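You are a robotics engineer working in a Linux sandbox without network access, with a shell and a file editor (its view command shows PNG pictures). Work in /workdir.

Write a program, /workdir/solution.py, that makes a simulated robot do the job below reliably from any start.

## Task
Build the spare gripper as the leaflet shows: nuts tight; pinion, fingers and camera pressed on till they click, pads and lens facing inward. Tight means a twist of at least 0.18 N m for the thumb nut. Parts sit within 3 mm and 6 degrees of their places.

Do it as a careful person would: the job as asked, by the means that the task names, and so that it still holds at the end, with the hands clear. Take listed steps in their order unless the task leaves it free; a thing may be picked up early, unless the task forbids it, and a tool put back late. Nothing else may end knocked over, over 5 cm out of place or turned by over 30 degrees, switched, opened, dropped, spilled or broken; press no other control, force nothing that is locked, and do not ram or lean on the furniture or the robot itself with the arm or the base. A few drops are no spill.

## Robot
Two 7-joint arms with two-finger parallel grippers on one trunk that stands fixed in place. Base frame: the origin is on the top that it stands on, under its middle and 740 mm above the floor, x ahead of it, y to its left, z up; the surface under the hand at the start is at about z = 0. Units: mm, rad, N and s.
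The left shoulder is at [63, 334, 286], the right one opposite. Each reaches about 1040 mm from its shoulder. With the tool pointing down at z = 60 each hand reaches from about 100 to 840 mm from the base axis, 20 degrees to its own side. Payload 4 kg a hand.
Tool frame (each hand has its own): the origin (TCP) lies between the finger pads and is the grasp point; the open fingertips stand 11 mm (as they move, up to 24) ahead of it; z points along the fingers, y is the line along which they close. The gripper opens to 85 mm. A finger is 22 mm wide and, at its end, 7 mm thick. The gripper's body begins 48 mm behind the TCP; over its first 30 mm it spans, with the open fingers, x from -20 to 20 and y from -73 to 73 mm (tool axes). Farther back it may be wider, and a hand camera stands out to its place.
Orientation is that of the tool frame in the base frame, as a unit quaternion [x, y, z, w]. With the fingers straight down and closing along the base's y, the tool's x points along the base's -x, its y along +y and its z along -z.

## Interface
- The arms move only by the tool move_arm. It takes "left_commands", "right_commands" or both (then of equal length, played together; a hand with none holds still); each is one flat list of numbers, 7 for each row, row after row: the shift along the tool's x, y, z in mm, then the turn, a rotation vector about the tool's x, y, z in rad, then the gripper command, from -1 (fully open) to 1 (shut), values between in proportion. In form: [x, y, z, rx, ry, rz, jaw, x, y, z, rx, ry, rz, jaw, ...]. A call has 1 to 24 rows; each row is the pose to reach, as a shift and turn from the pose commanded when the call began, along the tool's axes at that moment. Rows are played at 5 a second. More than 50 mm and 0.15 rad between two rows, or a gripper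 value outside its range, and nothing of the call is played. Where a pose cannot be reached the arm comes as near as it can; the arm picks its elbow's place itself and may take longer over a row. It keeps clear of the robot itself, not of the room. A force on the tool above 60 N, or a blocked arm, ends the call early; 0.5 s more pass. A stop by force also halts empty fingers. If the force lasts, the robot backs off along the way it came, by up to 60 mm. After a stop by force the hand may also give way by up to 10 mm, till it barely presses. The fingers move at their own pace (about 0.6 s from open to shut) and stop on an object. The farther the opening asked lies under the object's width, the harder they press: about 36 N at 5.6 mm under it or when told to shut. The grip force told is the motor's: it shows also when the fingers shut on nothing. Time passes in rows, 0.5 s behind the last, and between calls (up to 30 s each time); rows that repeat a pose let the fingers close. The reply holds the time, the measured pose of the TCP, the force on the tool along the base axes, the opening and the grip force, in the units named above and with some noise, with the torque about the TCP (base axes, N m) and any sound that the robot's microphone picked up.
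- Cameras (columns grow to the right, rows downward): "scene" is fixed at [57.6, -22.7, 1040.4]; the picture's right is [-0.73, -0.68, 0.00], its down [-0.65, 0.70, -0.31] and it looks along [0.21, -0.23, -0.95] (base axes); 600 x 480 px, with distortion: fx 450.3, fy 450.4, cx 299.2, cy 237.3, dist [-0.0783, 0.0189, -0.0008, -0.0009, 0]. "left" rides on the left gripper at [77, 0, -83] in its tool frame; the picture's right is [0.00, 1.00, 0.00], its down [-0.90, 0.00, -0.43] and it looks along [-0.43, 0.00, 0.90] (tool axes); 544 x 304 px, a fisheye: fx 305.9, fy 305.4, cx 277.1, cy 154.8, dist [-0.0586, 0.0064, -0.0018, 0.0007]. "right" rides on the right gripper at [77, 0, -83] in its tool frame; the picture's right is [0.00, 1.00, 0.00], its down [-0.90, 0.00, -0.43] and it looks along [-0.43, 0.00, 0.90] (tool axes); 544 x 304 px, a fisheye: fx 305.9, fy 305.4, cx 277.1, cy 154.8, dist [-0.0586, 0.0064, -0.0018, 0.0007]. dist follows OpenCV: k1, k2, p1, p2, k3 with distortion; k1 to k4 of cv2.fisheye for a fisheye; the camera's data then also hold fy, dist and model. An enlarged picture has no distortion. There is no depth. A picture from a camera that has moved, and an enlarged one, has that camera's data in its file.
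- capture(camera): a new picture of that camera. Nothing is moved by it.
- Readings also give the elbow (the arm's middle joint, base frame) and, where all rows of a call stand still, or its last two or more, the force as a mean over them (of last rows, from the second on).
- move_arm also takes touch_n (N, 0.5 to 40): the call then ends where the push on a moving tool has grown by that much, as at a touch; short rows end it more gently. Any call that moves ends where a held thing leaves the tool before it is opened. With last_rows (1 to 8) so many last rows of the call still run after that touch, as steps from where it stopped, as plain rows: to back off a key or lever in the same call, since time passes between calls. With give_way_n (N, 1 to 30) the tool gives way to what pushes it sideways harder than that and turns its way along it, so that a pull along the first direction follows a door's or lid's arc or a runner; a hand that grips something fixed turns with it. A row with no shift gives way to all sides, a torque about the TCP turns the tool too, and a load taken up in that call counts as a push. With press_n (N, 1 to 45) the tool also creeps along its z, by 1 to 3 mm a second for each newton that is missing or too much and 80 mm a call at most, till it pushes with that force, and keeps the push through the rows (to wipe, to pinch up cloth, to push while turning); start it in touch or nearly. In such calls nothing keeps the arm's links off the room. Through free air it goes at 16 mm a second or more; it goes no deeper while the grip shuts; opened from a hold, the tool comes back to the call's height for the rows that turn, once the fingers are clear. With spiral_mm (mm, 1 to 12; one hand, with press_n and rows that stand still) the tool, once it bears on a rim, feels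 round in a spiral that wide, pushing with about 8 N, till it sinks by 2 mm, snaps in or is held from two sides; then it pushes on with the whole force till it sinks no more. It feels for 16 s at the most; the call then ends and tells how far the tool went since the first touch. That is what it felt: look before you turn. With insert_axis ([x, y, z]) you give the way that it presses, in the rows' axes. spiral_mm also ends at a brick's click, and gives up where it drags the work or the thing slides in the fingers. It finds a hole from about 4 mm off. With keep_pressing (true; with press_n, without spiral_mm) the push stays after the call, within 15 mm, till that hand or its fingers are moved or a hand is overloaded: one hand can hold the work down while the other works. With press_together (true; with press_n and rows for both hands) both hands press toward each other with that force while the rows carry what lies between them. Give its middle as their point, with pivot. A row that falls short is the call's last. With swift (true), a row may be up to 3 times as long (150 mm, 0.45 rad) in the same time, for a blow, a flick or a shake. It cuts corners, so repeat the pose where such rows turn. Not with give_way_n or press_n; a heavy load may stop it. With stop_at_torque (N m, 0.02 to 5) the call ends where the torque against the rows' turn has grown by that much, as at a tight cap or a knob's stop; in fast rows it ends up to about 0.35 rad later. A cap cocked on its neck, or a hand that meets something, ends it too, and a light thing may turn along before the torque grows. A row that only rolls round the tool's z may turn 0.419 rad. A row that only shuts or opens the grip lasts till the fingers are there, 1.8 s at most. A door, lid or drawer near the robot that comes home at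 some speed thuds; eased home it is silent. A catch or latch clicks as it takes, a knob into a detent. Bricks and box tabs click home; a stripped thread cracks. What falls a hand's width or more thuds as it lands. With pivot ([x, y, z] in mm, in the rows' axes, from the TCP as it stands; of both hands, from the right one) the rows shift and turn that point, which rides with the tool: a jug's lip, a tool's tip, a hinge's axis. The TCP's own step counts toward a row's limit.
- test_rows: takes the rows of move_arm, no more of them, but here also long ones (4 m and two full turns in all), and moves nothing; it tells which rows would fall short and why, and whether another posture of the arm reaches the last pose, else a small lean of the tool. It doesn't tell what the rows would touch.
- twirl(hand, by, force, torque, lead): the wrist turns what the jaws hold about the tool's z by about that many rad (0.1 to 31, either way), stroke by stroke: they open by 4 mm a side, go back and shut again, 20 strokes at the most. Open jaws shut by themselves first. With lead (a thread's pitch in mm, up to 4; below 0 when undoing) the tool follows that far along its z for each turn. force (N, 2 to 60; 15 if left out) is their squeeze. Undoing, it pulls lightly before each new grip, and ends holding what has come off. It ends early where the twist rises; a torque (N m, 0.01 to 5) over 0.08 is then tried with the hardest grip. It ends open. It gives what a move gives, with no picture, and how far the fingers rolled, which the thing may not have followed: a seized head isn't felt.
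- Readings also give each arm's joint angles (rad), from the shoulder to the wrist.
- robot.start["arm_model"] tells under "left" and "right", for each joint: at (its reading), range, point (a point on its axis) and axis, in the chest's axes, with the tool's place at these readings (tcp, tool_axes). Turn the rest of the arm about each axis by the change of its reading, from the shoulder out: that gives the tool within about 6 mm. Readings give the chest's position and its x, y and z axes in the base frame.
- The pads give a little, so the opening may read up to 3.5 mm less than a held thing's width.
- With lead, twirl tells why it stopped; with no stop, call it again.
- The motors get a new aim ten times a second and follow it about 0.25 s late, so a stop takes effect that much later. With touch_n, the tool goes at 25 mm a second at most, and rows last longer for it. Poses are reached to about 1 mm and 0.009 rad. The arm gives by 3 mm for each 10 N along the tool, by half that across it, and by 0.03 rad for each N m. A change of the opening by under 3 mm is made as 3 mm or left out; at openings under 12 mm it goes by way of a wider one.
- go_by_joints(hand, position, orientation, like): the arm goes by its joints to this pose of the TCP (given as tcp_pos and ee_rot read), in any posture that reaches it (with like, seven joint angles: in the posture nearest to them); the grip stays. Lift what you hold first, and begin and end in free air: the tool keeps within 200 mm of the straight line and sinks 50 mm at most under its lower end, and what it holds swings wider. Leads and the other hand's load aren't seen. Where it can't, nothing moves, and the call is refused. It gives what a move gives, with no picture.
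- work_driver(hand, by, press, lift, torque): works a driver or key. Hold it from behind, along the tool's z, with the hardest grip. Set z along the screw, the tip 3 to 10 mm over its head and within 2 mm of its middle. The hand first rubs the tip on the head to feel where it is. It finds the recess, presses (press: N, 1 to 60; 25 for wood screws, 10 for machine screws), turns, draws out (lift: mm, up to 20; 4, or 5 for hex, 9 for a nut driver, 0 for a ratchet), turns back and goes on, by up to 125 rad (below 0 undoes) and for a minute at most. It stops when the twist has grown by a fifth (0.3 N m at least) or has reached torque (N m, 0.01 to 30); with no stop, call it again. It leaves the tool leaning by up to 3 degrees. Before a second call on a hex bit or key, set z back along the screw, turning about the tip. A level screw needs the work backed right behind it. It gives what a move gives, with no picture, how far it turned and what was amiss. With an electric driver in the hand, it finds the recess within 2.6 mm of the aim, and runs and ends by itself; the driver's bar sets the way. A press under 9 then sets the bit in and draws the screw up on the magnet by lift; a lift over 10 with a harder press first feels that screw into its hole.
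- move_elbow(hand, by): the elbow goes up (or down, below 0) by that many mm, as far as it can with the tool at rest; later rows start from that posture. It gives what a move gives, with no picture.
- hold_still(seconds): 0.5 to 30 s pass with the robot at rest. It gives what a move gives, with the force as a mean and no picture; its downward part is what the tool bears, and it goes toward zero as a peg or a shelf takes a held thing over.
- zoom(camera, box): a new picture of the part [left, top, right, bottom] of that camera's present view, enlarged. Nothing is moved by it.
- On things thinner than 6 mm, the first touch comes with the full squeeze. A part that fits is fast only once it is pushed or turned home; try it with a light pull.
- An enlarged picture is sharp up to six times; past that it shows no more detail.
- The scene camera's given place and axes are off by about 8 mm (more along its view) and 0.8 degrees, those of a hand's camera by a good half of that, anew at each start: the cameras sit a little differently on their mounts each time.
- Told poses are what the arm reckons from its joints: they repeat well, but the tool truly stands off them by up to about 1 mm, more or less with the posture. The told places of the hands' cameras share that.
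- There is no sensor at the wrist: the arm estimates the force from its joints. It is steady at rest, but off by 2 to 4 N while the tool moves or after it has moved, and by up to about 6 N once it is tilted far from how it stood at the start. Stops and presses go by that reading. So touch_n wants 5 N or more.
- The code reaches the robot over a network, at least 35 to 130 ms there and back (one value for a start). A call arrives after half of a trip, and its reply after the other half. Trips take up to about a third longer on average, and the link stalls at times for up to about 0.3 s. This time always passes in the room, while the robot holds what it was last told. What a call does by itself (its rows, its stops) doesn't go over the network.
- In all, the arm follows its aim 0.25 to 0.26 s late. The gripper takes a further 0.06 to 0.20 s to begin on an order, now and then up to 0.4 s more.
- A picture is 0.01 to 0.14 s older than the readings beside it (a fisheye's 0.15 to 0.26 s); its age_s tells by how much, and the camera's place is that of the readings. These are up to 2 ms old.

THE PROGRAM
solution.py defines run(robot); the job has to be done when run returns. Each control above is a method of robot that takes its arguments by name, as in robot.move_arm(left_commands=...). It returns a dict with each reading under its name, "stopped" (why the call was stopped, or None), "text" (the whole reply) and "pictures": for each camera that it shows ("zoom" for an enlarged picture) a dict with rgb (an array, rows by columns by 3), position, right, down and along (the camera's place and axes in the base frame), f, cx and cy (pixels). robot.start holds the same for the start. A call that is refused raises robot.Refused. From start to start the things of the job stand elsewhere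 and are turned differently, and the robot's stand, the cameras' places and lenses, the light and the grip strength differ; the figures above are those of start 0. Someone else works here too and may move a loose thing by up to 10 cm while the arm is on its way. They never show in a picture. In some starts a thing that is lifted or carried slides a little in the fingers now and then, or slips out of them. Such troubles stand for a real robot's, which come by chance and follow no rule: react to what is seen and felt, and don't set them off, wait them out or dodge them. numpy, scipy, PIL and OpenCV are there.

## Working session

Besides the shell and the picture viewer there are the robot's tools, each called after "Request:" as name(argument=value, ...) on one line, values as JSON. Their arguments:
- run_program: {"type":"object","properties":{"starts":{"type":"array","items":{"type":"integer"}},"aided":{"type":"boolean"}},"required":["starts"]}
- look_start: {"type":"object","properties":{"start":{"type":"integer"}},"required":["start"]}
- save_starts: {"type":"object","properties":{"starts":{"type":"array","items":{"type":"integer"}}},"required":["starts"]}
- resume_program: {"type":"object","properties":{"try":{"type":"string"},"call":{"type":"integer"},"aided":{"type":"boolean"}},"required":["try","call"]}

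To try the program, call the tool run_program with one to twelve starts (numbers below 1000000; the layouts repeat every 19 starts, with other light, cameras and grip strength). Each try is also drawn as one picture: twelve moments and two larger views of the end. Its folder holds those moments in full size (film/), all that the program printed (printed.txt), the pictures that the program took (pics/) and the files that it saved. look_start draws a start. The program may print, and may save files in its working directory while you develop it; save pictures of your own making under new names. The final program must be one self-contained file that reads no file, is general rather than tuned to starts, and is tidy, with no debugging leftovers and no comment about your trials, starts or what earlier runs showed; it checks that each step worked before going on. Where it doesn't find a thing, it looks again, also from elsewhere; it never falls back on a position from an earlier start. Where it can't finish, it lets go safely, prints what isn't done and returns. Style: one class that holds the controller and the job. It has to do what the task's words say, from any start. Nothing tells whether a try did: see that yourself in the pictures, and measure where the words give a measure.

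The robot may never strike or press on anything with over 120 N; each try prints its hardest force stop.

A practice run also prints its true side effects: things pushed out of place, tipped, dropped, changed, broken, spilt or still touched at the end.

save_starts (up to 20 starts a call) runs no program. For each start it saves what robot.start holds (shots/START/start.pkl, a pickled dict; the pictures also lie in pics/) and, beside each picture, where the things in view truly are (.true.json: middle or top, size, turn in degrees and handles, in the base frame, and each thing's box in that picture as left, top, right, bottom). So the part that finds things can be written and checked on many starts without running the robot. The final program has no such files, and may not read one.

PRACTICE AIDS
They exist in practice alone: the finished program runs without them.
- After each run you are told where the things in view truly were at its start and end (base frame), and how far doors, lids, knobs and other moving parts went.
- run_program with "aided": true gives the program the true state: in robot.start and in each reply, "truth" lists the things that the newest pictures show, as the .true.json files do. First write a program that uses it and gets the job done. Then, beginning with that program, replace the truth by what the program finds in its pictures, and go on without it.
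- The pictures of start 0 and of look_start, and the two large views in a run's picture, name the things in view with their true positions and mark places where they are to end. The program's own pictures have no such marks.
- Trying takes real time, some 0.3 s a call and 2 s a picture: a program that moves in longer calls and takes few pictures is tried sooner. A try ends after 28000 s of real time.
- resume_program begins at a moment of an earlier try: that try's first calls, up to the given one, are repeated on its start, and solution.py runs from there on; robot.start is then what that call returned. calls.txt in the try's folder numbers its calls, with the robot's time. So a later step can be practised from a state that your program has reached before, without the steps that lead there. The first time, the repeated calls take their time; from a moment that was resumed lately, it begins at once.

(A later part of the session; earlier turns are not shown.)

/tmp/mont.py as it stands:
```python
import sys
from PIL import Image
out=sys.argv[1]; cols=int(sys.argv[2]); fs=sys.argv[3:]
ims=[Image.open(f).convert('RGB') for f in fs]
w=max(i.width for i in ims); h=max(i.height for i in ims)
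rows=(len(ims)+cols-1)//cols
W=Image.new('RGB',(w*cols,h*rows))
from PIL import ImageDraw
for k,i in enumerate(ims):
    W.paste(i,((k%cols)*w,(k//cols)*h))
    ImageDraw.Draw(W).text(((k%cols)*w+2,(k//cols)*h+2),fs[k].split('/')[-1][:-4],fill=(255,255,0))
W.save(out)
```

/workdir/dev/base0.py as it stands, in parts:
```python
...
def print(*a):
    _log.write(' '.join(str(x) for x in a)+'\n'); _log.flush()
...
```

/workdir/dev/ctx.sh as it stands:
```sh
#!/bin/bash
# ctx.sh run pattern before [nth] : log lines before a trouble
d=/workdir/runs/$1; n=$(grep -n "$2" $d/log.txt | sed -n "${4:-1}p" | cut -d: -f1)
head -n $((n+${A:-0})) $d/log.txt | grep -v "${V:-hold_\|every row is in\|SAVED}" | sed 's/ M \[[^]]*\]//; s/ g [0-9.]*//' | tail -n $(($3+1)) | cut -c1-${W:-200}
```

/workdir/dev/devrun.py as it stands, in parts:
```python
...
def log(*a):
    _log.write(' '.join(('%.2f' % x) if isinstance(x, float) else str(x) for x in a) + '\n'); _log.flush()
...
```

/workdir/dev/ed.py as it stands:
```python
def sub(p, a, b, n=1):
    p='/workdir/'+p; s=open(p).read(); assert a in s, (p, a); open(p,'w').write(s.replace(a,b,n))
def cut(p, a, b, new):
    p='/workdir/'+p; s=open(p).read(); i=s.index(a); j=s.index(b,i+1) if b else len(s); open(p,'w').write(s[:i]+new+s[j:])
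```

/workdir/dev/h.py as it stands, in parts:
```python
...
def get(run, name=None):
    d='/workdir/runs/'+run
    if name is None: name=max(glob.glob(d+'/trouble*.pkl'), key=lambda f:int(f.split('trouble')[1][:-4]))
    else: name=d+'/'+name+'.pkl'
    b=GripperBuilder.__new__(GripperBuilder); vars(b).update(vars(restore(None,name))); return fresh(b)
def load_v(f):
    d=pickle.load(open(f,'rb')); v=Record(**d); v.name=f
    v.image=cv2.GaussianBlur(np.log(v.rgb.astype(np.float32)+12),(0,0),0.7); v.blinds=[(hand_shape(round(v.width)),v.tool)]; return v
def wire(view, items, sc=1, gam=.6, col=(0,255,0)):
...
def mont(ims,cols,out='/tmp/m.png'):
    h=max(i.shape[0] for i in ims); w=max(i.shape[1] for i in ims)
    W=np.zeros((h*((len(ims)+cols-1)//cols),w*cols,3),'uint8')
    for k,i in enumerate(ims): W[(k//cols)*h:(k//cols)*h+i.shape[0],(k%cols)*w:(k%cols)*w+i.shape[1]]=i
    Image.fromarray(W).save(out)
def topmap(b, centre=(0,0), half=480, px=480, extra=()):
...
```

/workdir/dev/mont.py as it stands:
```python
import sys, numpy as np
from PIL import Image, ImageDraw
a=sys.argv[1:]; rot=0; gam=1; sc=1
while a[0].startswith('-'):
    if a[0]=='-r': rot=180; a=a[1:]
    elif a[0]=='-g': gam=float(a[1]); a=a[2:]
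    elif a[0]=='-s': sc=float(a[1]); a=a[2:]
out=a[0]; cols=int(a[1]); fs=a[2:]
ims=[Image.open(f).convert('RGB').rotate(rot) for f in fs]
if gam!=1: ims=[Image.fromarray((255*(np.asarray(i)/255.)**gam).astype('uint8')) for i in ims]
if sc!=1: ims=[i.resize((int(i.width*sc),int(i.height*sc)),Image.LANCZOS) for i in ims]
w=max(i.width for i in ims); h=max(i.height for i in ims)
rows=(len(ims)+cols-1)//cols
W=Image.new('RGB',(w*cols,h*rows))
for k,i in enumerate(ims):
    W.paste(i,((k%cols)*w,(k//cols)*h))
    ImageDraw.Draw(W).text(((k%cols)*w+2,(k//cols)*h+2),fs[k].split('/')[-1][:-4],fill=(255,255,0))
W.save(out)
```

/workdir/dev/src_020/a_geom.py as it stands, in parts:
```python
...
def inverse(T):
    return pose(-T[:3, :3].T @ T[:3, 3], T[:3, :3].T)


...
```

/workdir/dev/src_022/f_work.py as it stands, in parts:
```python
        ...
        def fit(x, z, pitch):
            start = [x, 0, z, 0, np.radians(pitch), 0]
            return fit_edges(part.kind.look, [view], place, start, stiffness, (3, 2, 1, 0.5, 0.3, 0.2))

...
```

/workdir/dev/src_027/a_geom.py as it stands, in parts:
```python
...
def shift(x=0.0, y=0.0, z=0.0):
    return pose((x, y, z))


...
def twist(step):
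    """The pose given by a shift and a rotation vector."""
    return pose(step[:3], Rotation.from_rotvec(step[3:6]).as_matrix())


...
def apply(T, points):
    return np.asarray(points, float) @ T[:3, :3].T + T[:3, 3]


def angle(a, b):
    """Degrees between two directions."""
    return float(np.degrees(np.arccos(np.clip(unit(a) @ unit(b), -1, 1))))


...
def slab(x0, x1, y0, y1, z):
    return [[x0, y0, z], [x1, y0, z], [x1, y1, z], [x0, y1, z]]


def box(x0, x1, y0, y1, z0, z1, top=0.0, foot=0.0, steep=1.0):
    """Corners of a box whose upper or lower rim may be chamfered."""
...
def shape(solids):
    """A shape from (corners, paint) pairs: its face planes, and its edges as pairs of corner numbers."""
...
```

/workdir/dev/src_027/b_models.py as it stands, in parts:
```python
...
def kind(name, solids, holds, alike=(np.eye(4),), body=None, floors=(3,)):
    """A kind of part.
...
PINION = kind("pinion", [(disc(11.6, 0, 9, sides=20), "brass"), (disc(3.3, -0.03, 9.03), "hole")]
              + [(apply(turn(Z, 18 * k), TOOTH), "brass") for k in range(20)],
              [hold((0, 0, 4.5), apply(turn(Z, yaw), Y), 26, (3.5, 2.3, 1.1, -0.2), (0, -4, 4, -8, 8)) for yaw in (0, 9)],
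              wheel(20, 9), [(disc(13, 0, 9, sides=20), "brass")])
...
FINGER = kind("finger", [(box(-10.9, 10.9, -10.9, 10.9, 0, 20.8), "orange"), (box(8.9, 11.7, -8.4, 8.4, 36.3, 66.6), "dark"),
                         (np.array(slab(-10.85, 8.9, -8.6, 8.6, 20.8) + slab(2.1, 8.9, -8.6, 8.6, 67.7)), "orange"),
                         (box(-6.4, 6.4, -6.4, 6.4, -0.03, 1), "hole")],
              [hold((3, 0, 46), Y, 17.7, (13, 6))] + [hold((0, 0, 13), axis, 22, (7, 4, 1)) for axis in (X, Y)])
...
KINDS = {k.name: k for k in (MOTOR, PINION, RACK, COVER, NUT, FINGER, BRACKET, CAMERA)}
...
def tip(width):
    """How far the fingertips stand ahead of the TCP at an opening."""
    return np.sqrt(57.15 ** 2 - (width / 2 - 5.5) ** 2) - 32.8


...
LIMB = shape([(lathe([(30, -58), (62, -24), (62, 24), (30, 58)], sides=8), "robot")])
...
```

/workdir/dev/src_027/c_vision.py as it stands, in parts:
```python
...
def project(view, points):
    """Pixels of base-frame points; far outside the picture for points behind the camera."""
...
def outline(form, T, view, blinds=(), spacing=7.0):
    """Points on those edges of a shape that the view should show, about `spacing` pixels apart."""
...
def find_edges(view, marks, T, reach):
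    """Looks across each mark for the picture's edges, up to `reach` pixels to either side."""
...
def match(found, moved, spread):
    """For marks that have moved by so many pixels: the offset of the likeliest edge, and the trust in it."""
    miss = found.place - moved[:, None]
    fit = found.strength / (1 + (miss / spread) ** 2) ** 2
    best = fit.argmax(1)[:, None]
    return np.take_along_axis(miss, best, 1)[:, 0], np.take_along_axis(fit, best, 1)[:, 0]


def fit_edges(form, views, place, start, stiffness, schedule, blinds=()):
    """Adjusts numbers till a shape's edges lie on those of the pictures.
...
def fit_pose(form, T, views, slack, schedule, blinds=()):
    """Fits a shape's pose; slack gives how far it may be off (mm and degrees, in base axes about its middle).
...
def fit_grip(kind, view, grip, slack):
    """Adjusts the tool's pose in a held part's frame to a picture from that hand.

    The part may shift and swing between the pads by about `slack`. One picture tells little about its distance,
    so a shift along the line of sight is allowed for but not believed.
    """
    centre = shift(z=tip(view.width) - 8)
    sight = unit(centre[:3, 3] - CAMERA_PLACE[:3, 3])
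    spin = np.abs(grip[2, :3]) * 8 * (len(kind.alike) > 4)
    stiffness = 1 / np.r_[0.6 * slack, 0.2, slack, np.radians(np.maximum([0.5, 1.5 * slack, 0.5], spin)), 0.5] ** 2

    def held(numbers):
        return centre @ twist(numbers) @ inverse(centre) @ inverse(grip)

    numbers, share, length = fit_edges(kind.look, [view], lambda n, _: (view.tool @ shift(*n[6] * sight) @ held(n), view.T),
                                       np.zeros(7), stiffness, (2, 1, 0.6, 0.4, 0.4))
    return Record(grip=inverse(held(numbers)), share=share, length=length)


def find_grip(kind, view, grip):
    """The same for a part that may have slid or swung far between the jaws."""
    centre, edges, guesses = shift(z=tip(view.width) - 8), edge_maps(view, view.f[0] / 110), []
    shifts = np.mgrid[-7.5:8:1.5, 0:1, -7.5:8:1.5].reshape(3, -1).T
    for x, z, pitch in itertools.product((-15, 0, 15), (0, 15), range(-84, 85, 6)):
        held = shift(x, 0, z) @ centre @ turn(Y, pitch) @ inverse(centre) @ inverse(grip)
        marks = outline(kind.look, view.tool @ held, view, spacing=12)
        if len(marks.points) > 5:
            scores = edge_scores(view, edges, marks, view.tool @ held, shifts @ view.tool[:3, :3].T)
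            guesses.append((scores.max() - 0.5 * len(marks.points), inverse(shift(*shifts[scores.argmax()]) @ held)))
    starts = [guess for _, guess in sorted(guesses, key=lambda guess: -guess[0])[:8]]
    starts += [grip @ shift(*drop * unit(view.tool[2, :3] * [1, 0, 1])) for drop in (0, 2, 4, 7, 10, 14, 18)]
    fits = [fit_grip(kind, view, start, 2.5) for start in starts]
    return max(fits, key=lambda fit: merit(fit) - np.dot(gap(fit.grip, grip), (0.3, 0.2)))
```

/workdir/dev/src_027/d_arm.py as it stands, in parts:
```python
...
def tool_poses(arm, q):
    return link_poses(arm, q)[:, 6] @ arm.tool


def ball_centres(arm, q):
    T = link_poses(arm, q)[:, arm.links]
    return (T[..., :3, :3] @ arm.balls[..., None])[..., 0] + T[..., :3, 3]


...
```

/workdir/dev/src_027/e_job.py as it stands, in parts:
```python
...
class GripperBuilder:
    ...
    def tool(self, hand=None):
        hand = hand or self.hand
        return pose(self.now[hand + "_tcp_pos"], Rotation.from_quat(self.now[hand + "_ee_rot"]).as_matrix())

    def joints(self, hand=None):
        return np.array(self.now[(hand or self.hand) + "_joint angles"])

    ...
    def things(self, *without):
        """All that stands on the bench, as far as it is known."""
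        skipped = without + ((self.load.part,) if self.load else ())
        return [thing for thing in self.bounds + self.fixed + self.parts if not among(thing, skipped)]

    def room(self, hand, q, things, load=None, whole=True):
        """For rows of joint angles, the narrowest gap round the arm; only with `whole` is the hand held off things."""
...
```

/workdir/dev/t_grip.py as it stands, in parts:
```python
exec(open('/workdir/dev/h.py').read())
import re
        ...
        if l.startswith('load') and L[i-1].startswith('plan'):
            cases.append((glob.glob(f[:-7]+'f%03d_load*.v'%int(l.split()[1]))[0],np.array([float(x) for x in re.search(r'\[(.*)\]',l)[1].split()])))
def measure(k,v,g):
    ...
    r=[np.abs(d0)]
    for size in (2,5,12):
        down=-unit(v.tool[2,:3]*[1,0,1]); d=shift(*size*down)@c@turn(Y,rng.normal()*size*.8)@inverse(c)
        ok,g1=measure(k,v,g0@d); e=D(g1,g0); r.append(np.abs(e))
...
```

```bash
cd /workdir && python - <<'EOF'
import glob,re,numpy as np
R={}
for f in sorted(glob.glob('runs/027_*/log.txt')):
    prev=None; kind=None
    for l in open(f):
        if l.startswith('====='): step=l.split()[-2]
        if l.startswith('plan'): prev=l.split(); first=True
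        if l.startswith('load'):
            a=re.findall(r'\[([^\]]*)\]',l); ch=np.array(a[0].split(),float)
            if np.abs(ch[:3]).max()>1.5 or np.abs(ch[3:5]).max()>2.5 or 'False' in l: print(f[9:16],step,'first' if first else 'later','w',prev[7],l.strip()[:150])
            first=False
EOF
```

```text
start57 nut first w 25.20 load 64 True share 0.89 [ 0.32  0.07  1.67  0.66 -0.2  -0.41] TRUE [ 0.2 -0.1 -0. ] tilt 1
start57 finger later w 22 load 109 True share 0.79 [ 0.28 -0.25 -0.66 -0.88  9.69  0.68] TRUE [-1.6  0.5  0.2] tilt 3
start61 cover first w 56 load 64 True share 0.88 [-3.25  0.01 -0.43  0.02 -0.22 -0.05] TRUE [ 1.1 -1.3 -1.1] tilt 0
start61 finger first w 17.70 load 97 True share 0.83 [-1.83  0.01  3.86  0.01  0.73  0.06] TRUE [ 0.4 -1.7  0.3] tilt 0
start63 rack later w 12 load 42 True share 0.83 [ 0.42  0.01  0.6  -0.16 -3.52  0.15] TRUE [ 0.4 -0.7 -0.4] tilt 3
start68 motor later w 44 load 25 True share 0.85 [ 0.17 -0.05  4.48 -0.2  -0.89  0.15] TRUE [-0.   0.2 -0.6] tilt 1
start68 finger first w 22 load 88 True share 0.69 [-0.71 -0.06  1.98 -0.68 15.03  0.74] TRUE [-2.7  0.6  6.3] tilt 93
start68 finger first w 22 load 117 True share 0.87 [ 0.89  0.01 -1.31 -0.29 -3.04  0.53] TRUE [ 0.3 -0.7 -2.8] tilt 88
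start69 finger first w 22 load 90 True share 0.80 [ 0.69 -0.05  1.17 -0.6   4.71  0.71] TRUE [-0.4 -1.   2.1] tilt 92
start72 rack later w 12 load 66 True share 0.88 [-0.89 -0.03  1.44 -0.1   4.4   0.19] TRUE [0.8 0.1 0.7] tilt 3
start73 finger later w 17.70 load 104 True share 0.82 [-0.15 -0.04  3.74  0.03  0.32  0.09] TRUE [ 0.4 -0.7  0.1] tilt 0
```

```bash
cd /workdir && python dev/mont.py -s 0.6 /tmp/m.png 3 runs/027_start57/f106_load_finger.jpg runs/027_start57/f109_load_finger.jpg runs/027_start68/f088_load_finger.jpg runs/027_start68/f117_load_finger.jpg runs/027_start69/f090_load_finger.jpg runs/027_start72/f066_load_rack.jpg
```

```text
(no output)
```

View /tmp/m.png

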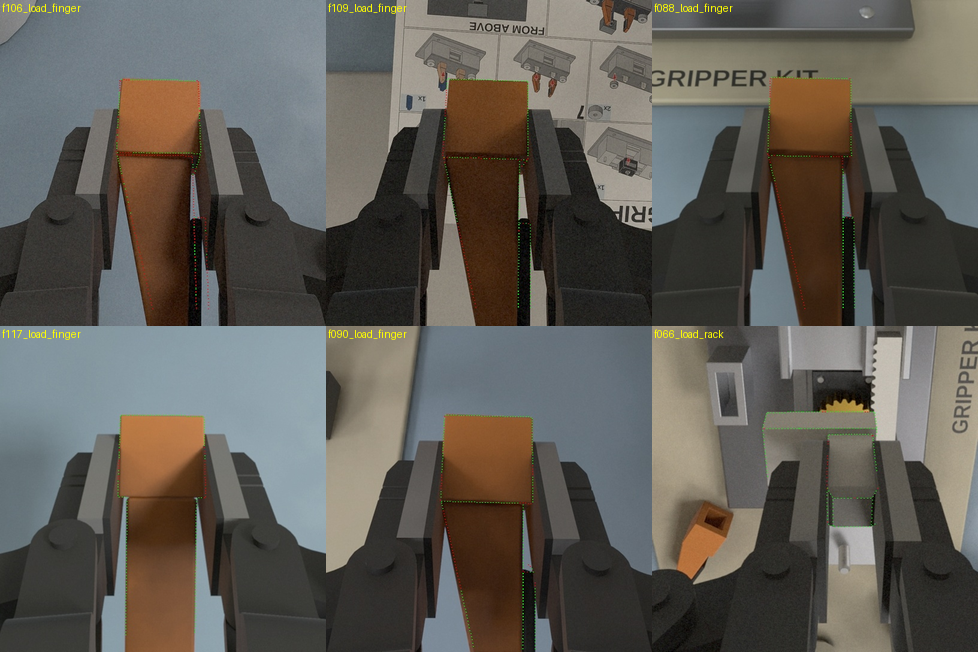

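```bash
cd /workdir && cat > dev/m_finger.py <<'EOF'
exec(open('/workdir/dev/h.py').read())
import re
def model(p):
    hx,hy,hz,w0,w1,w2,wy,H,p1,py,pz0,pz1,wx=p
    return shape([(box(-hx,hx,-hy,hy,0,hz),"orange"),(box(w2,p1,-py,py,pz0,pz1),"dark"),(np.array(slab(w0,wx,-wy,wy,hz)+slab(w1,w2,-wy,wy,H)),"orange"),(box(-6.4,6.4,-6.4,6.4,-0.03,1),"hole")])
p0=np.array([10.9,10.9,20.8,-10.85,2.1,8.9,8.6,67.7,11.7,8.4,36.3,66.6,8.9])
names='hx hy hz w0 w1 w2 wy H p1 py pz0 pz1 wx'.split()
groups=[]
for d in sorted(glob.glob('/workdir/runs/027_*')):
    for f in sorted(glob.glob(d+'/f*_load_finger.v')): groups.append([load_v(f)])
    for f in sorted(glob.glob(d+'/f*_0_finger.v')):
        g=[load_v(x) for x in sorted(glob.glob(f.replace('_0_','_?_')))]; groups.append(g)
print(len(groups))
Ts=[g[0].fit for g in groups]
def solve(p,sel):
    form=model(p); A=np.diag(np.full(len(p),1e-2)); b=np.zeros(len(p)); shares=[]
    for i in sel:
        g=groups[i]; fit=fit_pose(form,Ts[i],g,[2,2,2,3,3,3],(1.2,.7,.4,.3)); Ts[i]=fit.T; shares.append(fit.share)
        if fit.share<.6: continue
        J=[];r=[];w=[]
        for vi,v in enumerate(g):
            m=outline(form,fit.T,v,spacing=7)
            if len(m.points)<6: continue
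            # express marks as points on edges
            a,c=form.corners[form.edges[:,0]],form.corners[form.edges[:,1]]
            t=np.clip(((m.points[:,None]-a)*(c-a)).sum(2)/((c-a)**2).sum(1),0,1); dist=np.linalg.norm(a+t[...,None]*(c-a)-m.points[:,None],axis=2); e=dist.argmin(1); t=t[np.arange(len(e)),e]
            sc=v.f[0]/np.linalg.norm(fit.T[:3,3]-v.T[:3,3])
            fd=find_edges(v,m,fit.T,int(max(1.5*sc,4))); miss,tr=match(fd,np.zeros(len(e)),max(.7*sc,2))
            cols=[]
            for k in range(len(p)):
                C=corners(p+1e-3*np.eye(len(p))[k]); P=C[form.edges[e,0]]*(1-t[:,None])+C[form.edges[e,1]]*t[:,None]
                cols.append(((project(v,apply(fit.T,P))-fd.pixels)*fd.normal).sum(1)/1e-3)
            for k in range(6): cols.append(((project(v,apply(fit.T@twist(1e-4*np.eye(6)[k]),m.points))-fd.pixels)*fd.normal).sum(1)/1e-4)
            for u in range(3):
                for k in range(2): cols.append(fd.normal[:,k]*sc*(u==vi)*(len(g)>1))
            J.append(np.stack(cols,1)/sc); r.append(miss/sc); w.append(tr)
        if not J: continue
        J=np.concatenate(J);r=np.concatenate(r);w=np.concatenate(w); n=len(p)
        N=(J.T*w)@J+np.diag(np.r_[np.zeros(n),.3,.3,.3,1,1,1,[.1]*6]); rhs=J.T@(w*r); K=N[:n,n:]@np.linalg.inv(N[n:,n:])
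        A+=N[:n,:n]-K@N[n:,:n]; b+=rhs[:n]-K@rhs[n:]
    return p+np.linalg.solve(A,b),np.mean(shares)
def corners(p):
    hx,hy,hz,w0,w1,w2,wy,H,p1,py,pz0,pz1,wx=p
    return np.concatenate([box(-hx,hx,-hy,hy,0,hz),box(w2,p1,-py,py,pz0,pz1),np.array(slab(w0,wx,-wy,wy,hz)+slab(w1,w2,-wy,wy,H)),box(-6.4,6.4,-6.4,6.4,-0.03,1)])
p=p0
for it in range(5):
    p,s=solve(p,range(len(groups))); print('%.3f'%s,dict(zip(names,p.round(2).tolist())))
for nm,sel in (('hand',[i for i,g in enumerate(groups) if 'load' in g[0].name]),('table',[i for i,g in enumerate(groups) if 'load' not in g[0].name])):
    q,s=solve(p,sel); print(nm,'%.3f'%s,q.round(2))
EOF
time python dev/m_finger.py
```

```text
188
0.831 {'hx': 10.86, 'hy': 10.91, 'hz': 20.83, 'w0': -10.85, 'w1': 2.09, 'w2': 8.93, 'wy': 8.65, 'H': 67.57, 'p1': 11.74, 'py': 8.36, 'pz0': 36.22, 'pz1': 66.57, 'wx': 8.84}
0.840 {'hx': 10.84, 'hy': 10.91, 'hz': 20.84, 'w0': -10.83, 'w1': 2.08, 'w2': 8.94, 'wy': 8.69, 'H': 67.47, 'p1': 11.74, 'py': 8.35, 'pz0': 36.19, 'pz1': 66.54, 'wx': 8.81}
0.842 {'hx': 10.83, 'hy': 10.92, 'hz': 20.84, 'w0': -10.82, 'w1': 2.07, 'w2': 8.95, 'wy': 8.71, 'H': 67.39, 'p1': 11.74, 'py': 8.35, 'pz0': 36.16, 'pz1': 66.51, 'wx': 8.8}
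0.843 {'hx': 10.83, 'hy': 10.92, 'hz': 20.83, 'w0': -10.81, 'w1': 2.06, 'w2': 8.95, 'wy': 8.71, 'H': 67.33, 'p1': 11.73, 'py': 8.35, 'pz0': 36.14, 'pz1': 66.47, 'wx': 8.79}
0.842 {'hx': 10.82, 'hy': 10.92, 'hz': 20.82, 'w0': -10.8, 'w1': 2.06, 'w2': 8.95, 'wy': 8.72, 'H': 67.29, 'p1': 11.73, 'py': 8.35, 'pz0': 36.13, 'pz1': 66.45, 'wx': 8.79}
hand 0.821 [ 10.77  10.98  20.74 -10.79   1.94   8.9    8.74  67.14  11.69   8.38  35.98  66.31   8.74]
table 0.864 [ 10.84  10.87  20.84 -10.79   2.12   8.99   8.72  67.29  11.76   8.33  36.15  66.48   8.81]
real	0m28.791s
user	0m26.908s
sys	0m0.945s
```

```bash
cd /workdir && cat > /tmp/t.py <<'EOF'
exec(open('/workdir/dev/h.py').read())
import re
R={}
for f in sorted(glob.glob('/workdir/runs/027_*/log.txt')):
    L=[l.strip() for l in open(f) if l.startswith(('load','plan'))]
    for i,l in enumerate(L):
        if l.startswith('load') and L[i-1].startswith('plan'):
            vf=glob.glob(f[:-7]+'f%03d_load*.v'%int(l.split()[1]))[0]; ch=np.array([float(x) for x in re.search(r'\[([^\]]*)\]',l)[1].split()])
            v=load_v(vf); k=KINDS[vf.split('_')[-1][:-2]]; c=shift(z=tip(v.width)-8)
            g=inverse(v.fit)@v.tool@c@twist(np.r_[ch[:3],np.radians(ch[3:])])@inverse(c)
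            held=lambda n: c@twist(n)@inverse(c)@inverse(g)
            n,sh,ln=fit_edges(k.look,[v],lambda n,_:(v.tool@held(n),v.T),np.zeros(6),1/np.r_[.5,.5,.5,np.radians([3,1,3])]**2,(2.5,1.5,1,.6,.4,.4))
            n[3:]=np.degrees(n[3:]); R.setdefault((k.name,L[i-1].split()[7]),[]).append(np.r_[n,sh,fit_grip(k,v,g,.3).share])
            if k is FINGER and L[i-1].split()[7]=='22': print(vf[18:],n,'%.2f %.2f'%(sh,fit_grip(k,v,g,.3).share), 'w',v.width, g[:3,1].round(), g[:3,2].round(1))
for k,r in R.items(): print(k,len(r),np.sqrt(np.mean(np.square(r),0)).round(2))
EOF
python /tmp/t.py
```

```text
start57/f082_load_finger.v [-0.39  0.12 -0.76  0.61 -0.2   0.13] 0.85 0.81 w 21.8 [ 1. -0. -0.] [-0.  -1.   0.1]
start57/f087_load_finger.v [ 0.15 -0.01  0.37 -1.35  0.32  0.63] 0.87 0.79 w 22.6 [ 1.  0. -0.] [ 0.  -0.7 -0.7]
start57/f101_load_finger.v [ 0.23 -0.06 -0.62  0.04 -0.23 -0.44] 0.77 0.79 w 21.8 [-1.  0.  0.] [-0. -1. -0.]
start57/f106_load_finger.v [ 0.22 -0.16 -0.31 -2.91 -0.35  0.75] 0.84 0.55 w 22.6 [ 1. -0.  0.] [-0.  -0.6 -0.8]
start58/f080_load_finger.v [ 0.11 -0.06 -0.44 -0.31 -0.38 -0.61] 0.88 0.88 w 22.0 [ 1.  0. -0.] [ 0.  -0.9 -0.5]
start58/f089_load_finger.v [ 0.34  0.14  0.07  0.82 -0.07  0.04] 0.86 0.85 w 22.0 [-1. -0.  0.] [ 0.  -0.8 -0.6]
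start59/f086_load_finger.v [-0.34 -0.17 -0.48 -0.83 -0.3   0.48] 0.79 0.63 w 22.3 [ 1. -0. -0.] [-0.  -0.6 -0.8]
start59/f100_load_finger.v [-0.22 -0.06 -0.44  0.31  0.15 -0.17] 0.82 0.81 w 22.1 [-1. -0. -0.] [ 0.  -0.9 -0.5]
start60/f084_load_finger.v [-0.18  0.03 -0.22 -0.46 -0.09 -0.81] 0.80 0.80 w 22.1 [-1.  0.  0.] [-0.  -0.9 -0.5]
start60/f098_load_finger.v [-0.17  0.04  0.07  0.37  0.09 -0.05] 0.82 0.82 w 22.1 [1. 0. 0.] [ 0. -1.  0.]
start60/f103_load_finger.v [ 0.3  -0.04  0.07 -0.45  0.4  -0.05] 0.78 0.78 w 22.1 [-1. -0. -0.] [ 0.  -0.9 -0.5]
start61/f092_load_finger.v [ 0.46 -0.04 -0.26 -0.07 -0.64 -0.45] 0.82 0.78 w 21.8 [1. 0. 0.] [ 0.  -0.9 -0.5]
start61/f106_load_finger.v [-0.07  0.16  0.02  0.9  -0.06 -0.47] 0.90 0.89 w 21.8 [1. 0. 0.] [ 0.  -1.   0.1]
start61/f111_load_finger.v [-0.36  0.    0.01  0.33 -0.46  0.06] 0.84 0.83 w 21.8 [1. 0. 0.] [ 0.  -0.7 -0.7]
start63/f082_load_finger.v [ 0.06 -0.21 -0.21 -0.99 -0.67  0.83] 0.84 0.74 w 22.5 [ 1. -0.  0.] [-0.  -0.6 -0.8]
start63/f091_load_finger.v [-0.41 -0.03 -0.65 -1.   -0.19  0.37] 0.82 0.76 w 22.1 [-1. -0.  0.] [ 0.  -0.8 -0.6]
start63/f097_load_finger.v [-0.17  0.08 -0.09 -1.23 -0.34 -0.12] 0.84 0.81 w 22.1 [ 0.  1. -0.] [-0.9  0.  -0.5]
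start68/f088_load_finger.v [ 0.26 -0.18 -0.28 -2.49 -0.39  1.11] 0.83 0.46 w 22.4 [ 1. -0. -0.] [-0.  -0.6 -0.8]
start68/f103_load_finger.v [ 0.37 -0.03  0.15 -0.19 -0.39  0.76] 0.81 0.79 w 22.4 [-1.  0.  0.] [-0.  -0.8 -0.6]
start68/f117_load_finger.v [ 0.4   0.01  0.13 -0.9  -0.15  0.58] 0.78 0.75 w 22.4 [-0.  1.  0.] [ 0.8  0.  -0.6]
start69/f081_load_finger.v [ 0.5  -0.15 -0.07 -1.28 -0.74  0.23] 0.86 0.82 w 22.4 [ 1. -0. -0.] [-0.  -0.6 -0.8]
start69/f090_load_finger.v [ 0.47 -0.05  0.04 -1.34 -0.46  0.96] 0.85 0.64 w 22.4 [ 1. -0. -0.] [-0.  -0.7 -0.7]
start70/f077_load_finger.v [ 0.51 -0.11 -0.07 -1.16 -0.53  1.06] 0.86 0.68 w 22.3 [ 1. -0.  0.] [-0.  -0.7 -0.7]
start70/f086_load_finger.v [ 0.16 -0.   -0.04 -0.11  0.31 -0.05] 0.85 0.84 w 22.0 [-1.  0.  0.] [-0.  -0.9 -0.5]
start72/f098_load_finger.v [ 0.52 -0.02  0.13  0.83  0.1   0.09] 0.84 0.83 w 22.0 [-1. -0. -0.] [ 0.  -0.9 -0.5]
start72/f112_load_finger.v [-0.04  0.05 -0.05 -0.59 -0.04  0.04] 0.84 0.84 w 22.0 [ 1. -0.  0.] [-0.  -1.   0.1]
start72/f117_load_finger.v [-0.51  0.    0.28 -1.08  0.35  0.85] 0.80 0.80 w 22.0 [ 1. -0.  0.] [ 0.  -0.7 -0.7]
start73/f082_load_finger.v [ 0.22 -0.04  0.51  0.69  0.54 -0.48] 0.81 0.80 w 22.1 [-1. -0.  0.] [ 0.  -0.9 -0.5]
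start73/f096_load_finger.v [-0.08 -0.16  0.81  0.2   0.51  0.07] 0.81 0.82 w 22.1 [-1. -0.  0.] [-0.  -0.9 -0.5]
('motor', '30') 12 [0.32 0.04 0.48 0.16 0.38 0.16 0.82 0.81]
('pinion', '26') 11 [0.46 0.05 0.29 0.43 0.2  1.08 0.92 0.89]
('rack', '12') 22 [0.29 0.06 0.22 0.34 0.23 0.24 0.83 0.82]
('cover', '56') 11 [0.21 0.11 0.37 0.98 0.21 0.24 0.9  0.88]
('nut', '25.20') 22 [0.36 0.06 0.35 0.67 0.18 0.22 0.91 0.89]
('finger', '22') 29 [0.32 0.1  0.35 1.05 0.38 0.56 0.83 0.78]
('finger', '17.70') 18 [0.22 0.05 0.21 0.2  0.21 0.33 0.83 0.83]
('bracket', '24') 11 [0.24 0.03 0.29 0.15 0.91 0.13 0.82 0.75]
('camera', '38') 11 [0.56 0.11 0.39 0.56 0.54 0.34 0.87 0.81]
('motor', '44') 3 [0.4  0.03 0.42 0.3  0.22 0.25 0.85 0.85]
```

```bash
cd /workdir && cat > /tmp/e.py <<'EOF'
exec(open('/workdir/dev/ed.py').read())
sub('src/c_vision.py','np.maximum([0.5, 1.5 * slack, 0.5], spin)','np.maximum([1.5, 1.5 * slack, 0.8], spin)')
sub('src/c_vision.py','np.zeros(7), stiffness, (2, 1, 0.6, 0.4, 0.4))','np.zeros(7), stiffness, (2, 1.4, 1, 0.6, 0.4, 0.4))')
sub('src/c_vision.py','(0.3, 0.2))','(0.3, 0.5))')
sub('dev/t_grip.py',"025_*","027_*")
sub('dev/t_grip.py',r"r'\[(.*)\]'",r"r'\[([^\]]*)\]'")
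sub('dev/t_grip.py',"for size in (2,5,12):","for size in (3,10):")
sub('dev/t_grip.py',"rng.normal()*size*.8","rng.normal()*size*.4")
EOF
python /tmp/e.py; (python dev/t_grip.py 0 > /tmp/g0.txt 2>&1 &  python dev/t_grip.py 1 > /tmp/g1.txt 2>&1; wait); cat /tmp/g0.txt /tmp/g1.txt
```

```text
  slide 3 start57/f101_load_finger.v True [-0.06 -2.98 -0.09]
BASE start68/f117_load_finger.v True 0.76 [ 0.89 -1.32 -3.13]
BASE start69/f030_load_pinion.v True 0.42 [1.38 0.57 0.12]
motor 7 [0.1 0.4 0.2 0.4 0.6 0.2 0.5 0.7 0.1]
rack 11 [0.1 0.2 0.1 0.3 0.4 0.2 0.3 0.5 0.2]
cover 4 [0.  0.2 0.1 0.1 0.3 0.1 0.1 0.2 0.1]
nut 11 [0.2 0.4 0.1 0.4 0.5 0.2 0.5 0.6 0.2]
finger 24 [0.2 0.4 0.7 0.7 1.  0.8 0.8 0.9 0.9]
bracket 6 [0.1 0.1 0.5 0.7 0.7 0.6 0.8 0.9 0.7]
pinion 7 [0.5 0.3 0.1 0.2 0.3 0.2 0.2 0.3 0.2]
camera 5 [0.2 0.5 0.3 0.5 0.6 0.2 0.5 0.5 0.2]
BASE start57/f064_load_nut.v True 0.35 [ 0.32  1.68 -0.1 ]
  slide 3 start58/f094_load_finger.v True [-0.24 -2.94  2.91]
BASE start58/f111_load_camera.v True 0.63 [ 1.45  0.29 -0.05]
BASE start61/f064_load_cover.v True 0.67 [-3.25 -0.43 -0.22]
BASE start61/f097_load_finger.v True 0.71 [-1.84  3.87  0.74]
BASE start69/f090_load_finger.v True 0.74 [ 0.77  0.02 -2.7 ]
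pinion 4 [0.2 0.3 0.1 0.3 0.4 0.2 0.3 0.4 0.2]
rack 11 [0.1 0.2 0.1 0.4 0.6 0.4 0.4 0.6 0.4]
nut 11 [0.1 0.6 0.1 0.2 0.2 0.1 0.2 0.3 0.2]
finger 23 [0.4 0.8 0.6 0.6 1.  1.2 0.7 0.8 1. ]
camera 6 [0.6 0.4 0.3 0.2 0.2 0.7 0.3 0.3 0.7]
motor 8 [0.1 0.2 0.3 0.3 0.3 0.1 0.3 0.4 0.1]
cover 7 [1.2 0.3 0.2 0.2 0.3 0.1 0.2 0.4 0.1]
bracket 5 [0.1 0.6 0.6 0.2 0.5 1.  0.7 1.2 1.5]
```

```bash
cd /workdir && bash dev/ctx.sh 027_start59 "TROUBLE" 9; echo; bash dev/ctx.sh 027_start72 "TROUBLE" 10; echo; bash dev/ctx.sh 027_start60 "TROUBLE" 8;echo; bash dev/ctx.sh 027_start61 "TROUBLE" 6 2
```

```text
  #416 760.80 go_by l  [-182.85  258.04  251.87] lean 14 F [0.7, -0.1, -1.0] w 85.10 [ 0.59  0.04  0.32  2.05 -0.17  1.26  0.64] 
  #417 764.50 go_by l  [-409.44  398.3   420.41] lean 0 F [0.7, -0.9, 0.3] w 85.10 [ 0.14 -0.35  0.56  1.72  0.18  1.72 -0.36] 
  #418 767.10 go_by r  [204.85  65.01 404.91] lean 17 F [-1.4, -0.3, -1.2] w 84.90 [ 1.11  0.    0.53  1.59  0.25  1.4  -0.12] 
  #419 769.80 go_by r  [-315.82   22.82  156.62] lean 0 F [-1.0, -0.8, 0.3] w 84.90 [ 1.67  0.55 -0.01  1.62  0.01  0.97  0.48] 
  #420 771.00 move_ r  [-315.61   23.03  156.82] lean 0 F [-1.0, -0.7, 0.3] w 37.50  
  #422 772.80 move_ r  [-315.75   23.19   81.82] lean 0 F [-0.9, 0.9, -0.4] w 37.50  
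fit 73 nut share 0.00 len 0 change [ 0. -0. -0.  0.  0. -0.]
  #424 773.70 move_ r  [-315.82   23.26   82.12] lean 0 F [-0.8, 0.9, -0.4] w 37.50  
  #425 776.90 move_ r {'touch_n': 10} [-317.09   23.99   35.92] lean 0 F [-2.1, -1.1, 1.1] w 37.50  stopped in row 12 (right hand): TOUCH
TROUBLE second nut: the hand met something on its way down to the nut

fit 42 pinion share 0.92 len 572 change [ 0.75 -1.66  1.15 -1.64 -0.65  0.42]
LOCATED pinion [-300.27    9.62    8.95] tilt 16 TRUE [ 0.  -0.  -0.2] tilt 16
plan 2.37 right leans 2.09 14.98 w 26 gc 0.60 hov 100 to [-0.12  0.67 62.4 ] cpu 2.87
  #131 236.70 go_by r  [-295.18   82.18  299.42] lean 14 F [0.2, 0.8, 0.8] w 85.10 [ 1.6   0.3   0.06  1.56 -0.02  1.03  1.02] 
  #132 238.30 go_by r  [-308.89   12.6   128.68] lean 2 F [0.3, 0.5, 1.5] w 85.10 [ 1.68  0.59  0.01  1.66 -0.02  0.92  0.82] 
  #133 239.50 move_ r  [-308.96   12.81  128.78] lean 2 F [0.3, 0.5, 1.5] w 38.10  
  #135 240.80 move_ r  [-308.27   10.94   83.88] lean 2 F [0.9, 0.9, 0.6] w 38.10  
fit 43 pinion share 0.00 len 0 change [ 0. -0. -0. -0. -0. -0.]
  #137 241.80 move_ r  [-308.48   11.01   84.28] lean 2 F [0.9, 0.9, 0.5] w 38.10  
  #138 244.70 move_ r {'touch_n': 10} [-310.05    9.42   40.18] lean 2 F [-0.2, 0.6, 2.2] w 38.10  stopped in row 11 (right hand): TOUCH
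TROUBLE pinion: the hand met something on its way down to the pinion

  #400 707.80 go_by r  [-148.32 -227.57  105.75] lean 30 F [-0.2, 1.3, 0.7] w 85.10 [ 2.18  0.4  -0.01  2.45 -0.2   0.8  -2.06] 
ident 68 [ -96. -217.    8.] ['nut'] nut 0.96/122 nut 0.57/28 TRUE [ 0.1  0.1 -0.1] tilt 0 cpu 1.40
fit 69 nut share 0.98 len 255 change [ 0.39  0.44  0.11 -0.13 -0.06  0.05]
LOCATED nut [ -96.44 -216.47    9.38] tilt 0 TRUE [ 0.1  0.1 -0.1] tilt 0
plan 5.14 left leans 14.88 14.99 w 25.20 gc 0.00 hov 72 to [-74.09   0.01  83.  ] cpu 1.77
  #403 715.20 go_by r  [-246.25  -15.54  195.3 ] lean 18 F [-0.1, 0.8, 1.1] w 85.10 [ 1.34  0.14  0.43  2.19 -0.04  1.14 -1.51] 
  #404 718.20 go_by r  [ 25.82  67.26 314.68] lean 11 F [0.0, 0.3, 0.9] w 85.10 [ 0.45 -0.1   0.82  1.92  0.13  1.48 -0.95] 
  #405 721.00 go_by r  [ 171.89 -276.51  421.23] lean 0 F [-0.6, 0.2, 1.8] w 85.10 [-0.4  -0.39  1.18  1.56  0.36  1.73 -0.48] 
TROUBLE second nut: no free way for the left arm

  #439 744.30 go_by r  [ 158.4  -412.38  832.99] lean 66 F [0.4, -0.9, 0.9] w 85.10 [ 1.41 -0.48 -0.44  0.64 -0.31  1.74 -1.  ] 
  #440 go_by_joints was refused: it found no way there; nothing moved
  #441 go_by_joints was refused: it found no way there; nothing moved
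  #442 746.40 move_ r  [  15.87 -354.38  804.02] lean 62 F [-0.9, -2.2, 0.5] w 85.10  right hand out of reach, approached as far as the arm can: row 7 (row 7: the arm would meet the robot's body; shor
SWING right [1.162, -0.401, -0.503, 0.803, -0.195, 1.59, -1.086] [1.285, -0.326, -0.616, 0.798, 0.062, 1.572, -1.235] [0.143, -0.346, 0.569, 1.719, 0.185, 1.716, -0.358]
SWING right [1.162, -0.401, -0.503, 0.803, -0.195, 1.59, -1.086] [1.162, -0.172, -0.792, 0.951, 0.432, 1.406, -1.465] [0.143, -0.346, 0.569, 1.719, 0.185, 1.716, -0.358]
TROUBLE second nut: go_by_joints was refused: it found no way there; nothing moved
```

```bash
cd /workdir && grep -n "stops so far" runs/027_start59/log.txt | head -1 | cut -c1-400; A=14 bash dev/ctx.sh 027_start59 "TROUBLE" 14; python - <<'EOF'
exec(open('/workdir/dev/h.py').read())
ims=[]
for f in ('027_start59/f073_0_nut.v','027_start72/f043_0_pinion.v'):
    v=load_v('/workdir/runs/'+f); ims.append(cv2.resize(wire(v,[]),None,fx=.5,fy=.5))
mont(ims,2)
EOF
```

```text
679:  #631 1176.00 move_ r {'press_n': 22} [-29.54   1.92 171.09] lean 0 F [-2.0, -0.2, 0.9] M [0.16, -0.36, -0.04] w 0.00 g 33.10  heard: snap | stops so far: 1, the hardest at 60 N | stopped in row 5 (right hand): the force on the tool passed its limit at 60 N (the readings are from after the stop); the commanded pose is now the measured one
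  #422 772.80 move_ r  [-315.75   23.19   81.82] lean 0 F [-0.9, 0.9, -0.4] w 37.50  
fit 73 nut share 0.00 len 0 change [ 0. -0. -0.  0.  0. -0.]
  #424 773.70 move_ r  [-315.82   23.26   82.12] lean 0 F [-0.8, 0.9, -0.4] w 37.50  
  #425 776.90 move_ r {'touch_n': 10} [-317.09   23.99   35.92] lean 0 F [-2.1, -1.1, 1.1] w 37.50  stopped in row 12 (right hand): TOUCH
TROUBLE second nut: the hand met something on its way down to the nut
  #427 779.50 move_ r  [-316.03   23.63   36.12] lean 0 F [-1.6, -0.6, 0.2] w 44.90  
  #428 782.90 move_ r  [-314.9    23.45  157.02] lean 0 F [-1.3, -0.2, -0.7] w 44.90  
  #429 786.10 go_by r  [-270.71   53.07  104.92] lean 29 F [-1.1, -0.5, 1.2] w 44.90 [ 1.2   0.64 -0.04  1.84 -0.71  0.81  0.93] 
  #432 793.70 go_by r  [-79.32 293.68 160.68] lean 35 F [0.9, 0.2, -1.1] w 44.90 [ 0.96  0.52 -0.15  1.91  1.03  0.2   0.7 ] 
  #433 797.70 go_by r  [-258.84  110.03  106.14] lean 39 F [-2.0, -1.2, -0.8] w 44.90 [ 1.16  0.7   0.13  1.85  2.07 -0.9   0.23] 
  #434 799.60 go_by r  [-267.82   47.05  104.22] lean 30 F [-1.1, -2.2, 0.4] w 44.90 [ 1.23  0.66  0.    1.81  2.44 -0.88  0.29] 
ident 74 [-316.   23.    7.] ['nut'] nut 0.96/127 nut 0.58/33 TRUE [-0.2  0.4  0.5] tilt 0 cpu 1.46
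fit 75 nut share 0.96 len 280 change [ 0.52 -0.22 -0.81  0.    0.05  0.08]
LOCATED nut [-315.14   23.06    7.68] tilt 0 TRUE [-0.2  0.4  0.4] tilt 0
plan 2.73 right leans 15.00 15.00 w 25.20 gc 0.25 hov 130 to [-74.1  -0.   83. ] cpu 1.49
```

View /workdir/runs/027_start59/film.png

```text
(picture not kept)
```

```bash
cd /workdir && A=1 bash dev/ctx.sh 027_start59 "stops so far" 10; grep -h -B3 "heard: snap" runs/027_*/log.txt | grep "^left" | awk '{gsub(/[\[\]]/," "); print $4}' | sort -n | tr '\n' ' '; echo; grep -h "heard: snap" runs/027_*/log.txt | grep -o "press_n.: [0-9]*\|touch_n.: [0-9]*" | sort | uniq -c;  grep -h "heard: snap" runs/027_*/log.txt | sed 's/.*F \[[^,]*,[^,]*, \([^]]*\)\].*/\1/' | sort -n | tr '\n' ' '
```

```text
  #623 1166.00 move_ r {'press_n': 8} [-31.52  -0.21 137.29] lean 0 F [-2.8, -0.6, 7.5] w 17.90  
left [0.06 0.48 2.46]
  #624 1167.50 move_ r  [-31.52  -0.21 137.49] lean 0 F [-1.9, -0.6, -0.8] w 25.50  
  #625 1168.70 move_ r  [-30.8   -1.75 188.49] lean 0 F [-1.1, 1.1, -0.3] w 25.50  
  #626 1170.50 go_by r  [-29.8   -0.32 230.59] lean 0 F [-2.3, -0.3, 0.2] w 25.50 [ 1.12  0.06  0.04  2.07 -0.    1.01 -2.12] 
  #627 1171.50 move_ r  [-29.87  -0.39 230.39] lean 0 F [-2.6, -0.7, 0.1] w 0.00  
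  #629 1173.00 move_ r  [-29.32  -0.69 178.69] lean 0 F [-1.1, 0.3, 0.7] w 0.00  
  #630 1174.40 move_ r {'touch_n': 6} [-29.25  -0.62 172.09] lean 0 F [-2.3, -0.3, 1.3] w 0.00  stopped in row 3 (right hand): TOUCH
left [ 0.01 -0.39  1.95]
  #631 1176.00 move_ r {'press_n': 22} [-29.54   1.92 171.09] lean 0 F [-2.0, -0.2, 0.9] w 0.00  heard: snap | stops so far: 1, the hardest at 60 N | stopped in row 5 (right hand): the force on the to
STOPPED 631 move_arm stopped in row 5 (right hand): the force on the tool passed its limit at 60 N (the readings are from after the stop); the commanded pose is now the me
-2.4 -1.22 0.67 0.8 0.83 0.93 0.96 1.08 1.12 1.14 1.25 1.29 1.37 1.4 1.42 1.48 1.57 1.57 1.58 1.59 1.64 1.74 1.77 1.82 1.83 1.87 1.88 1.91 1.95 1.96 1.98 2.01 2.05 2.09 2.09 2.16 2.17 2.18 2.19 2.25 2.34 2.41 2.6 2.84 2.98 
     45 press_n': 22
0.9 18.3 19.0 20.1 20.2 20.6 20.7 20.9 21.1 21.2 21.3 21.3 21.3 21.6 21.6 21.7 21.8 21.9 21.9 22.0 22.0 22.1 22.2 22.3 22.3 22.4 22.5 22.5 22.5 22.5 22.5 22.6 22.6 22.8 22.8 22.8 22.9 22.9 22.9 23.1 23.1 23.2 23.7 23.9 28.9 
```

```bash
cd /workdir && cat > /tmp/t.py <<'EOF'
exec(open('/workdir/dev/h.py').read())
b=get('027_start60','trouble405'); print(b.goal_q, b.joints('left'), b.rest['left'])
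arm=b.arms['left']; T=tool_poses(arm,b.goal_q[None])[0]; print(apply(inverse(b.site),T[:3,3]), b.room('left',np.array([b.goal_q,b.joints('left')]),b.things()))
for t in (405,413,426,428,438):
    c=get('027_start60','trouble%d'%t); print(t,c.goal_q,c.joints('left'),c.joints('right'))
ex=[Record(form=LIMB,T=shift(*p)) for q in (b.goal_q,b.joints('left')) for p in ball_centres(arm,q[None])[0,:12]]
im1=topmap(b,(-250,0),650,480,ex)
print(ball_centres(arm,b.goal_q[None])[0,:12].round())
b=get('027_start66','noplan103')
im2=topmap(b,(-280,-40),200,480)
mont([im1,im2],2)
print([ (p.kind.name,apply(inverse(b.site),p.T[:3,3]),angle(p.T[:3,2],Z)) for p in b.parts if p.kind is PINION])
EOF
python /tmp/t.py; grep "LOCATED pinion" runs/027_start66/log.txt runs/025_start47/log.txt | head -12
```

```text
[ 1.71  1.1  -0.49  0.86  0.71  1.36  1.19] [ 0.07 -0.03  0.08  1.53  0.    1.65  0.  ] [-0.   -0.03 -0.    1.53 -0.    1.64  0.  ]
[-105.12 -251.22   92.04] [17.23 80.  ]
405 [ 1.71  1.1  -0.49  0.86  0.71  1.36  1.19] [ 0.07 -0.03  0.08  1.53  0.    1.65  0.  ] [-0.4  -0.39  1.19  1.55  0.36  1.73 -0.48]
413 [-0.   -0.03 -0.    1.53 -0.    1.64  0.  ] [ 2.32  1.09  0.24  1.19  0.74  1.11 -2.09] [-0.39 -0.39  1.18  1.55  0.36  1.73 -0.48]
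426 [ 1.76  0.87 -0.27  1.21 -2.62 -1.03 -1.44] [ 0.11 -0.04  0.11  1.54  0.01  1.64 -0.  ] [-0.4  -0.38  1.18  1.56  0.36  1.73 -0.48]
428 [ 2.32  1.09  0.24  1.19  0.75  1.12 -2.09] [ 0.11 -0.04  0.11  1.54  0.01  1.64 -0.  ] [-0.4  -0.38  1.18  1.56  0.36  1.73 -0.48]
438 [-0.   -0.03 -0.    1.53 -0.    1.64  0.  ] [ 2.31  0.85  0.24  1.86 -1.6  -0.59  0.6 ] [-0.4  -0.38  1.18  1.56  0.36  1.73 -0.48]
[[  53.  196.  354.]
 [  44.  135.  386.]
 [  35.   73.  418.]
 [  27.   16.  448.]
 [  13.  -40.  480.]
 [ -25.  -95.  463.]
 [ -56. -149.  443.]
 [ -87. -203.  424.]
 [-116. -253.  406.]
 [-142. -298.  390.]
 [-128. -301.  337.]
 [-118. -303.  299.]]
[('pinion', array([-299.98,  -43.72,    3.29]), 14.695942897809367)]
runs/027_start66/log.txt:LOCATED pinion [-301.08  -44.28    8.08] tilt 15 TRUE [ 0.1 -0.1  0.1] tilt 15
runs/027_start66/log.txt:LOCATED pinion [-301.15  -44.3     8.08] tilt 15 TRUE [ 0.2 -0.1  0.1] tilt 15
runs/027_start66/log.txt:LOCATED pinion [-301.17  -44.29    8.11] tilt 15 TRUE [ 0.2 -0.1  0.1] tilt 15
runs/027_start66/log.txt:LOCATED pinion [-301.01  -44.19    8.12] tilt 15 TRUE [ 0.  -0.1  0.1] tilt 15
runs/027_start66/log.txt:LOCATED pinion [-301.11  -44.43    8.26] tilt 15 TRUE [ 0.3 -0.  -0.1] tilt 15
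runs/027_start66/log.txt:LOCATED pinion [-301.17  -44.26    8.13] tilt 15 TRUE [ 0.2 -0.2  0.1] tilt 15
runs/027_start66/log.txt:LOCATED pinion [-301.2   -44.37    8.28] tilt 15 TRUE [ 0.3 -0.1 -0.1] tilt 15
runs/027_start66/log.txt:LOCATED pinion [-300.95  -44.34    8.14] tilt 15 TRUE [0.1 0.  0.1] tilt 15
runs/025_start47/log.txt:LOCATED pinion [-301.85  -44.77    8.5 ] tilt 15 TRUE [-0.5 -1.1 -0.8] tilt 15
runs/025_start47/log.txt:LOCATED pinion [-301.77  -44.74    8.61] tilt 15 TRUE [-0.6 -1.1 -0.9] tilt 15
runs/025_start47/log.txt:LOCATED pinion [-301.88  -44.85    8.53] tilt 15 TRUE [-0.4 -1.1 -0.8] tilt 15
runs/025_start47/log.txt:LOCATED pinion [-301.87  -44.61    8.5 ] tilt 15 TRUE [-0.6 -1.2 -0.8] tilt 15
```

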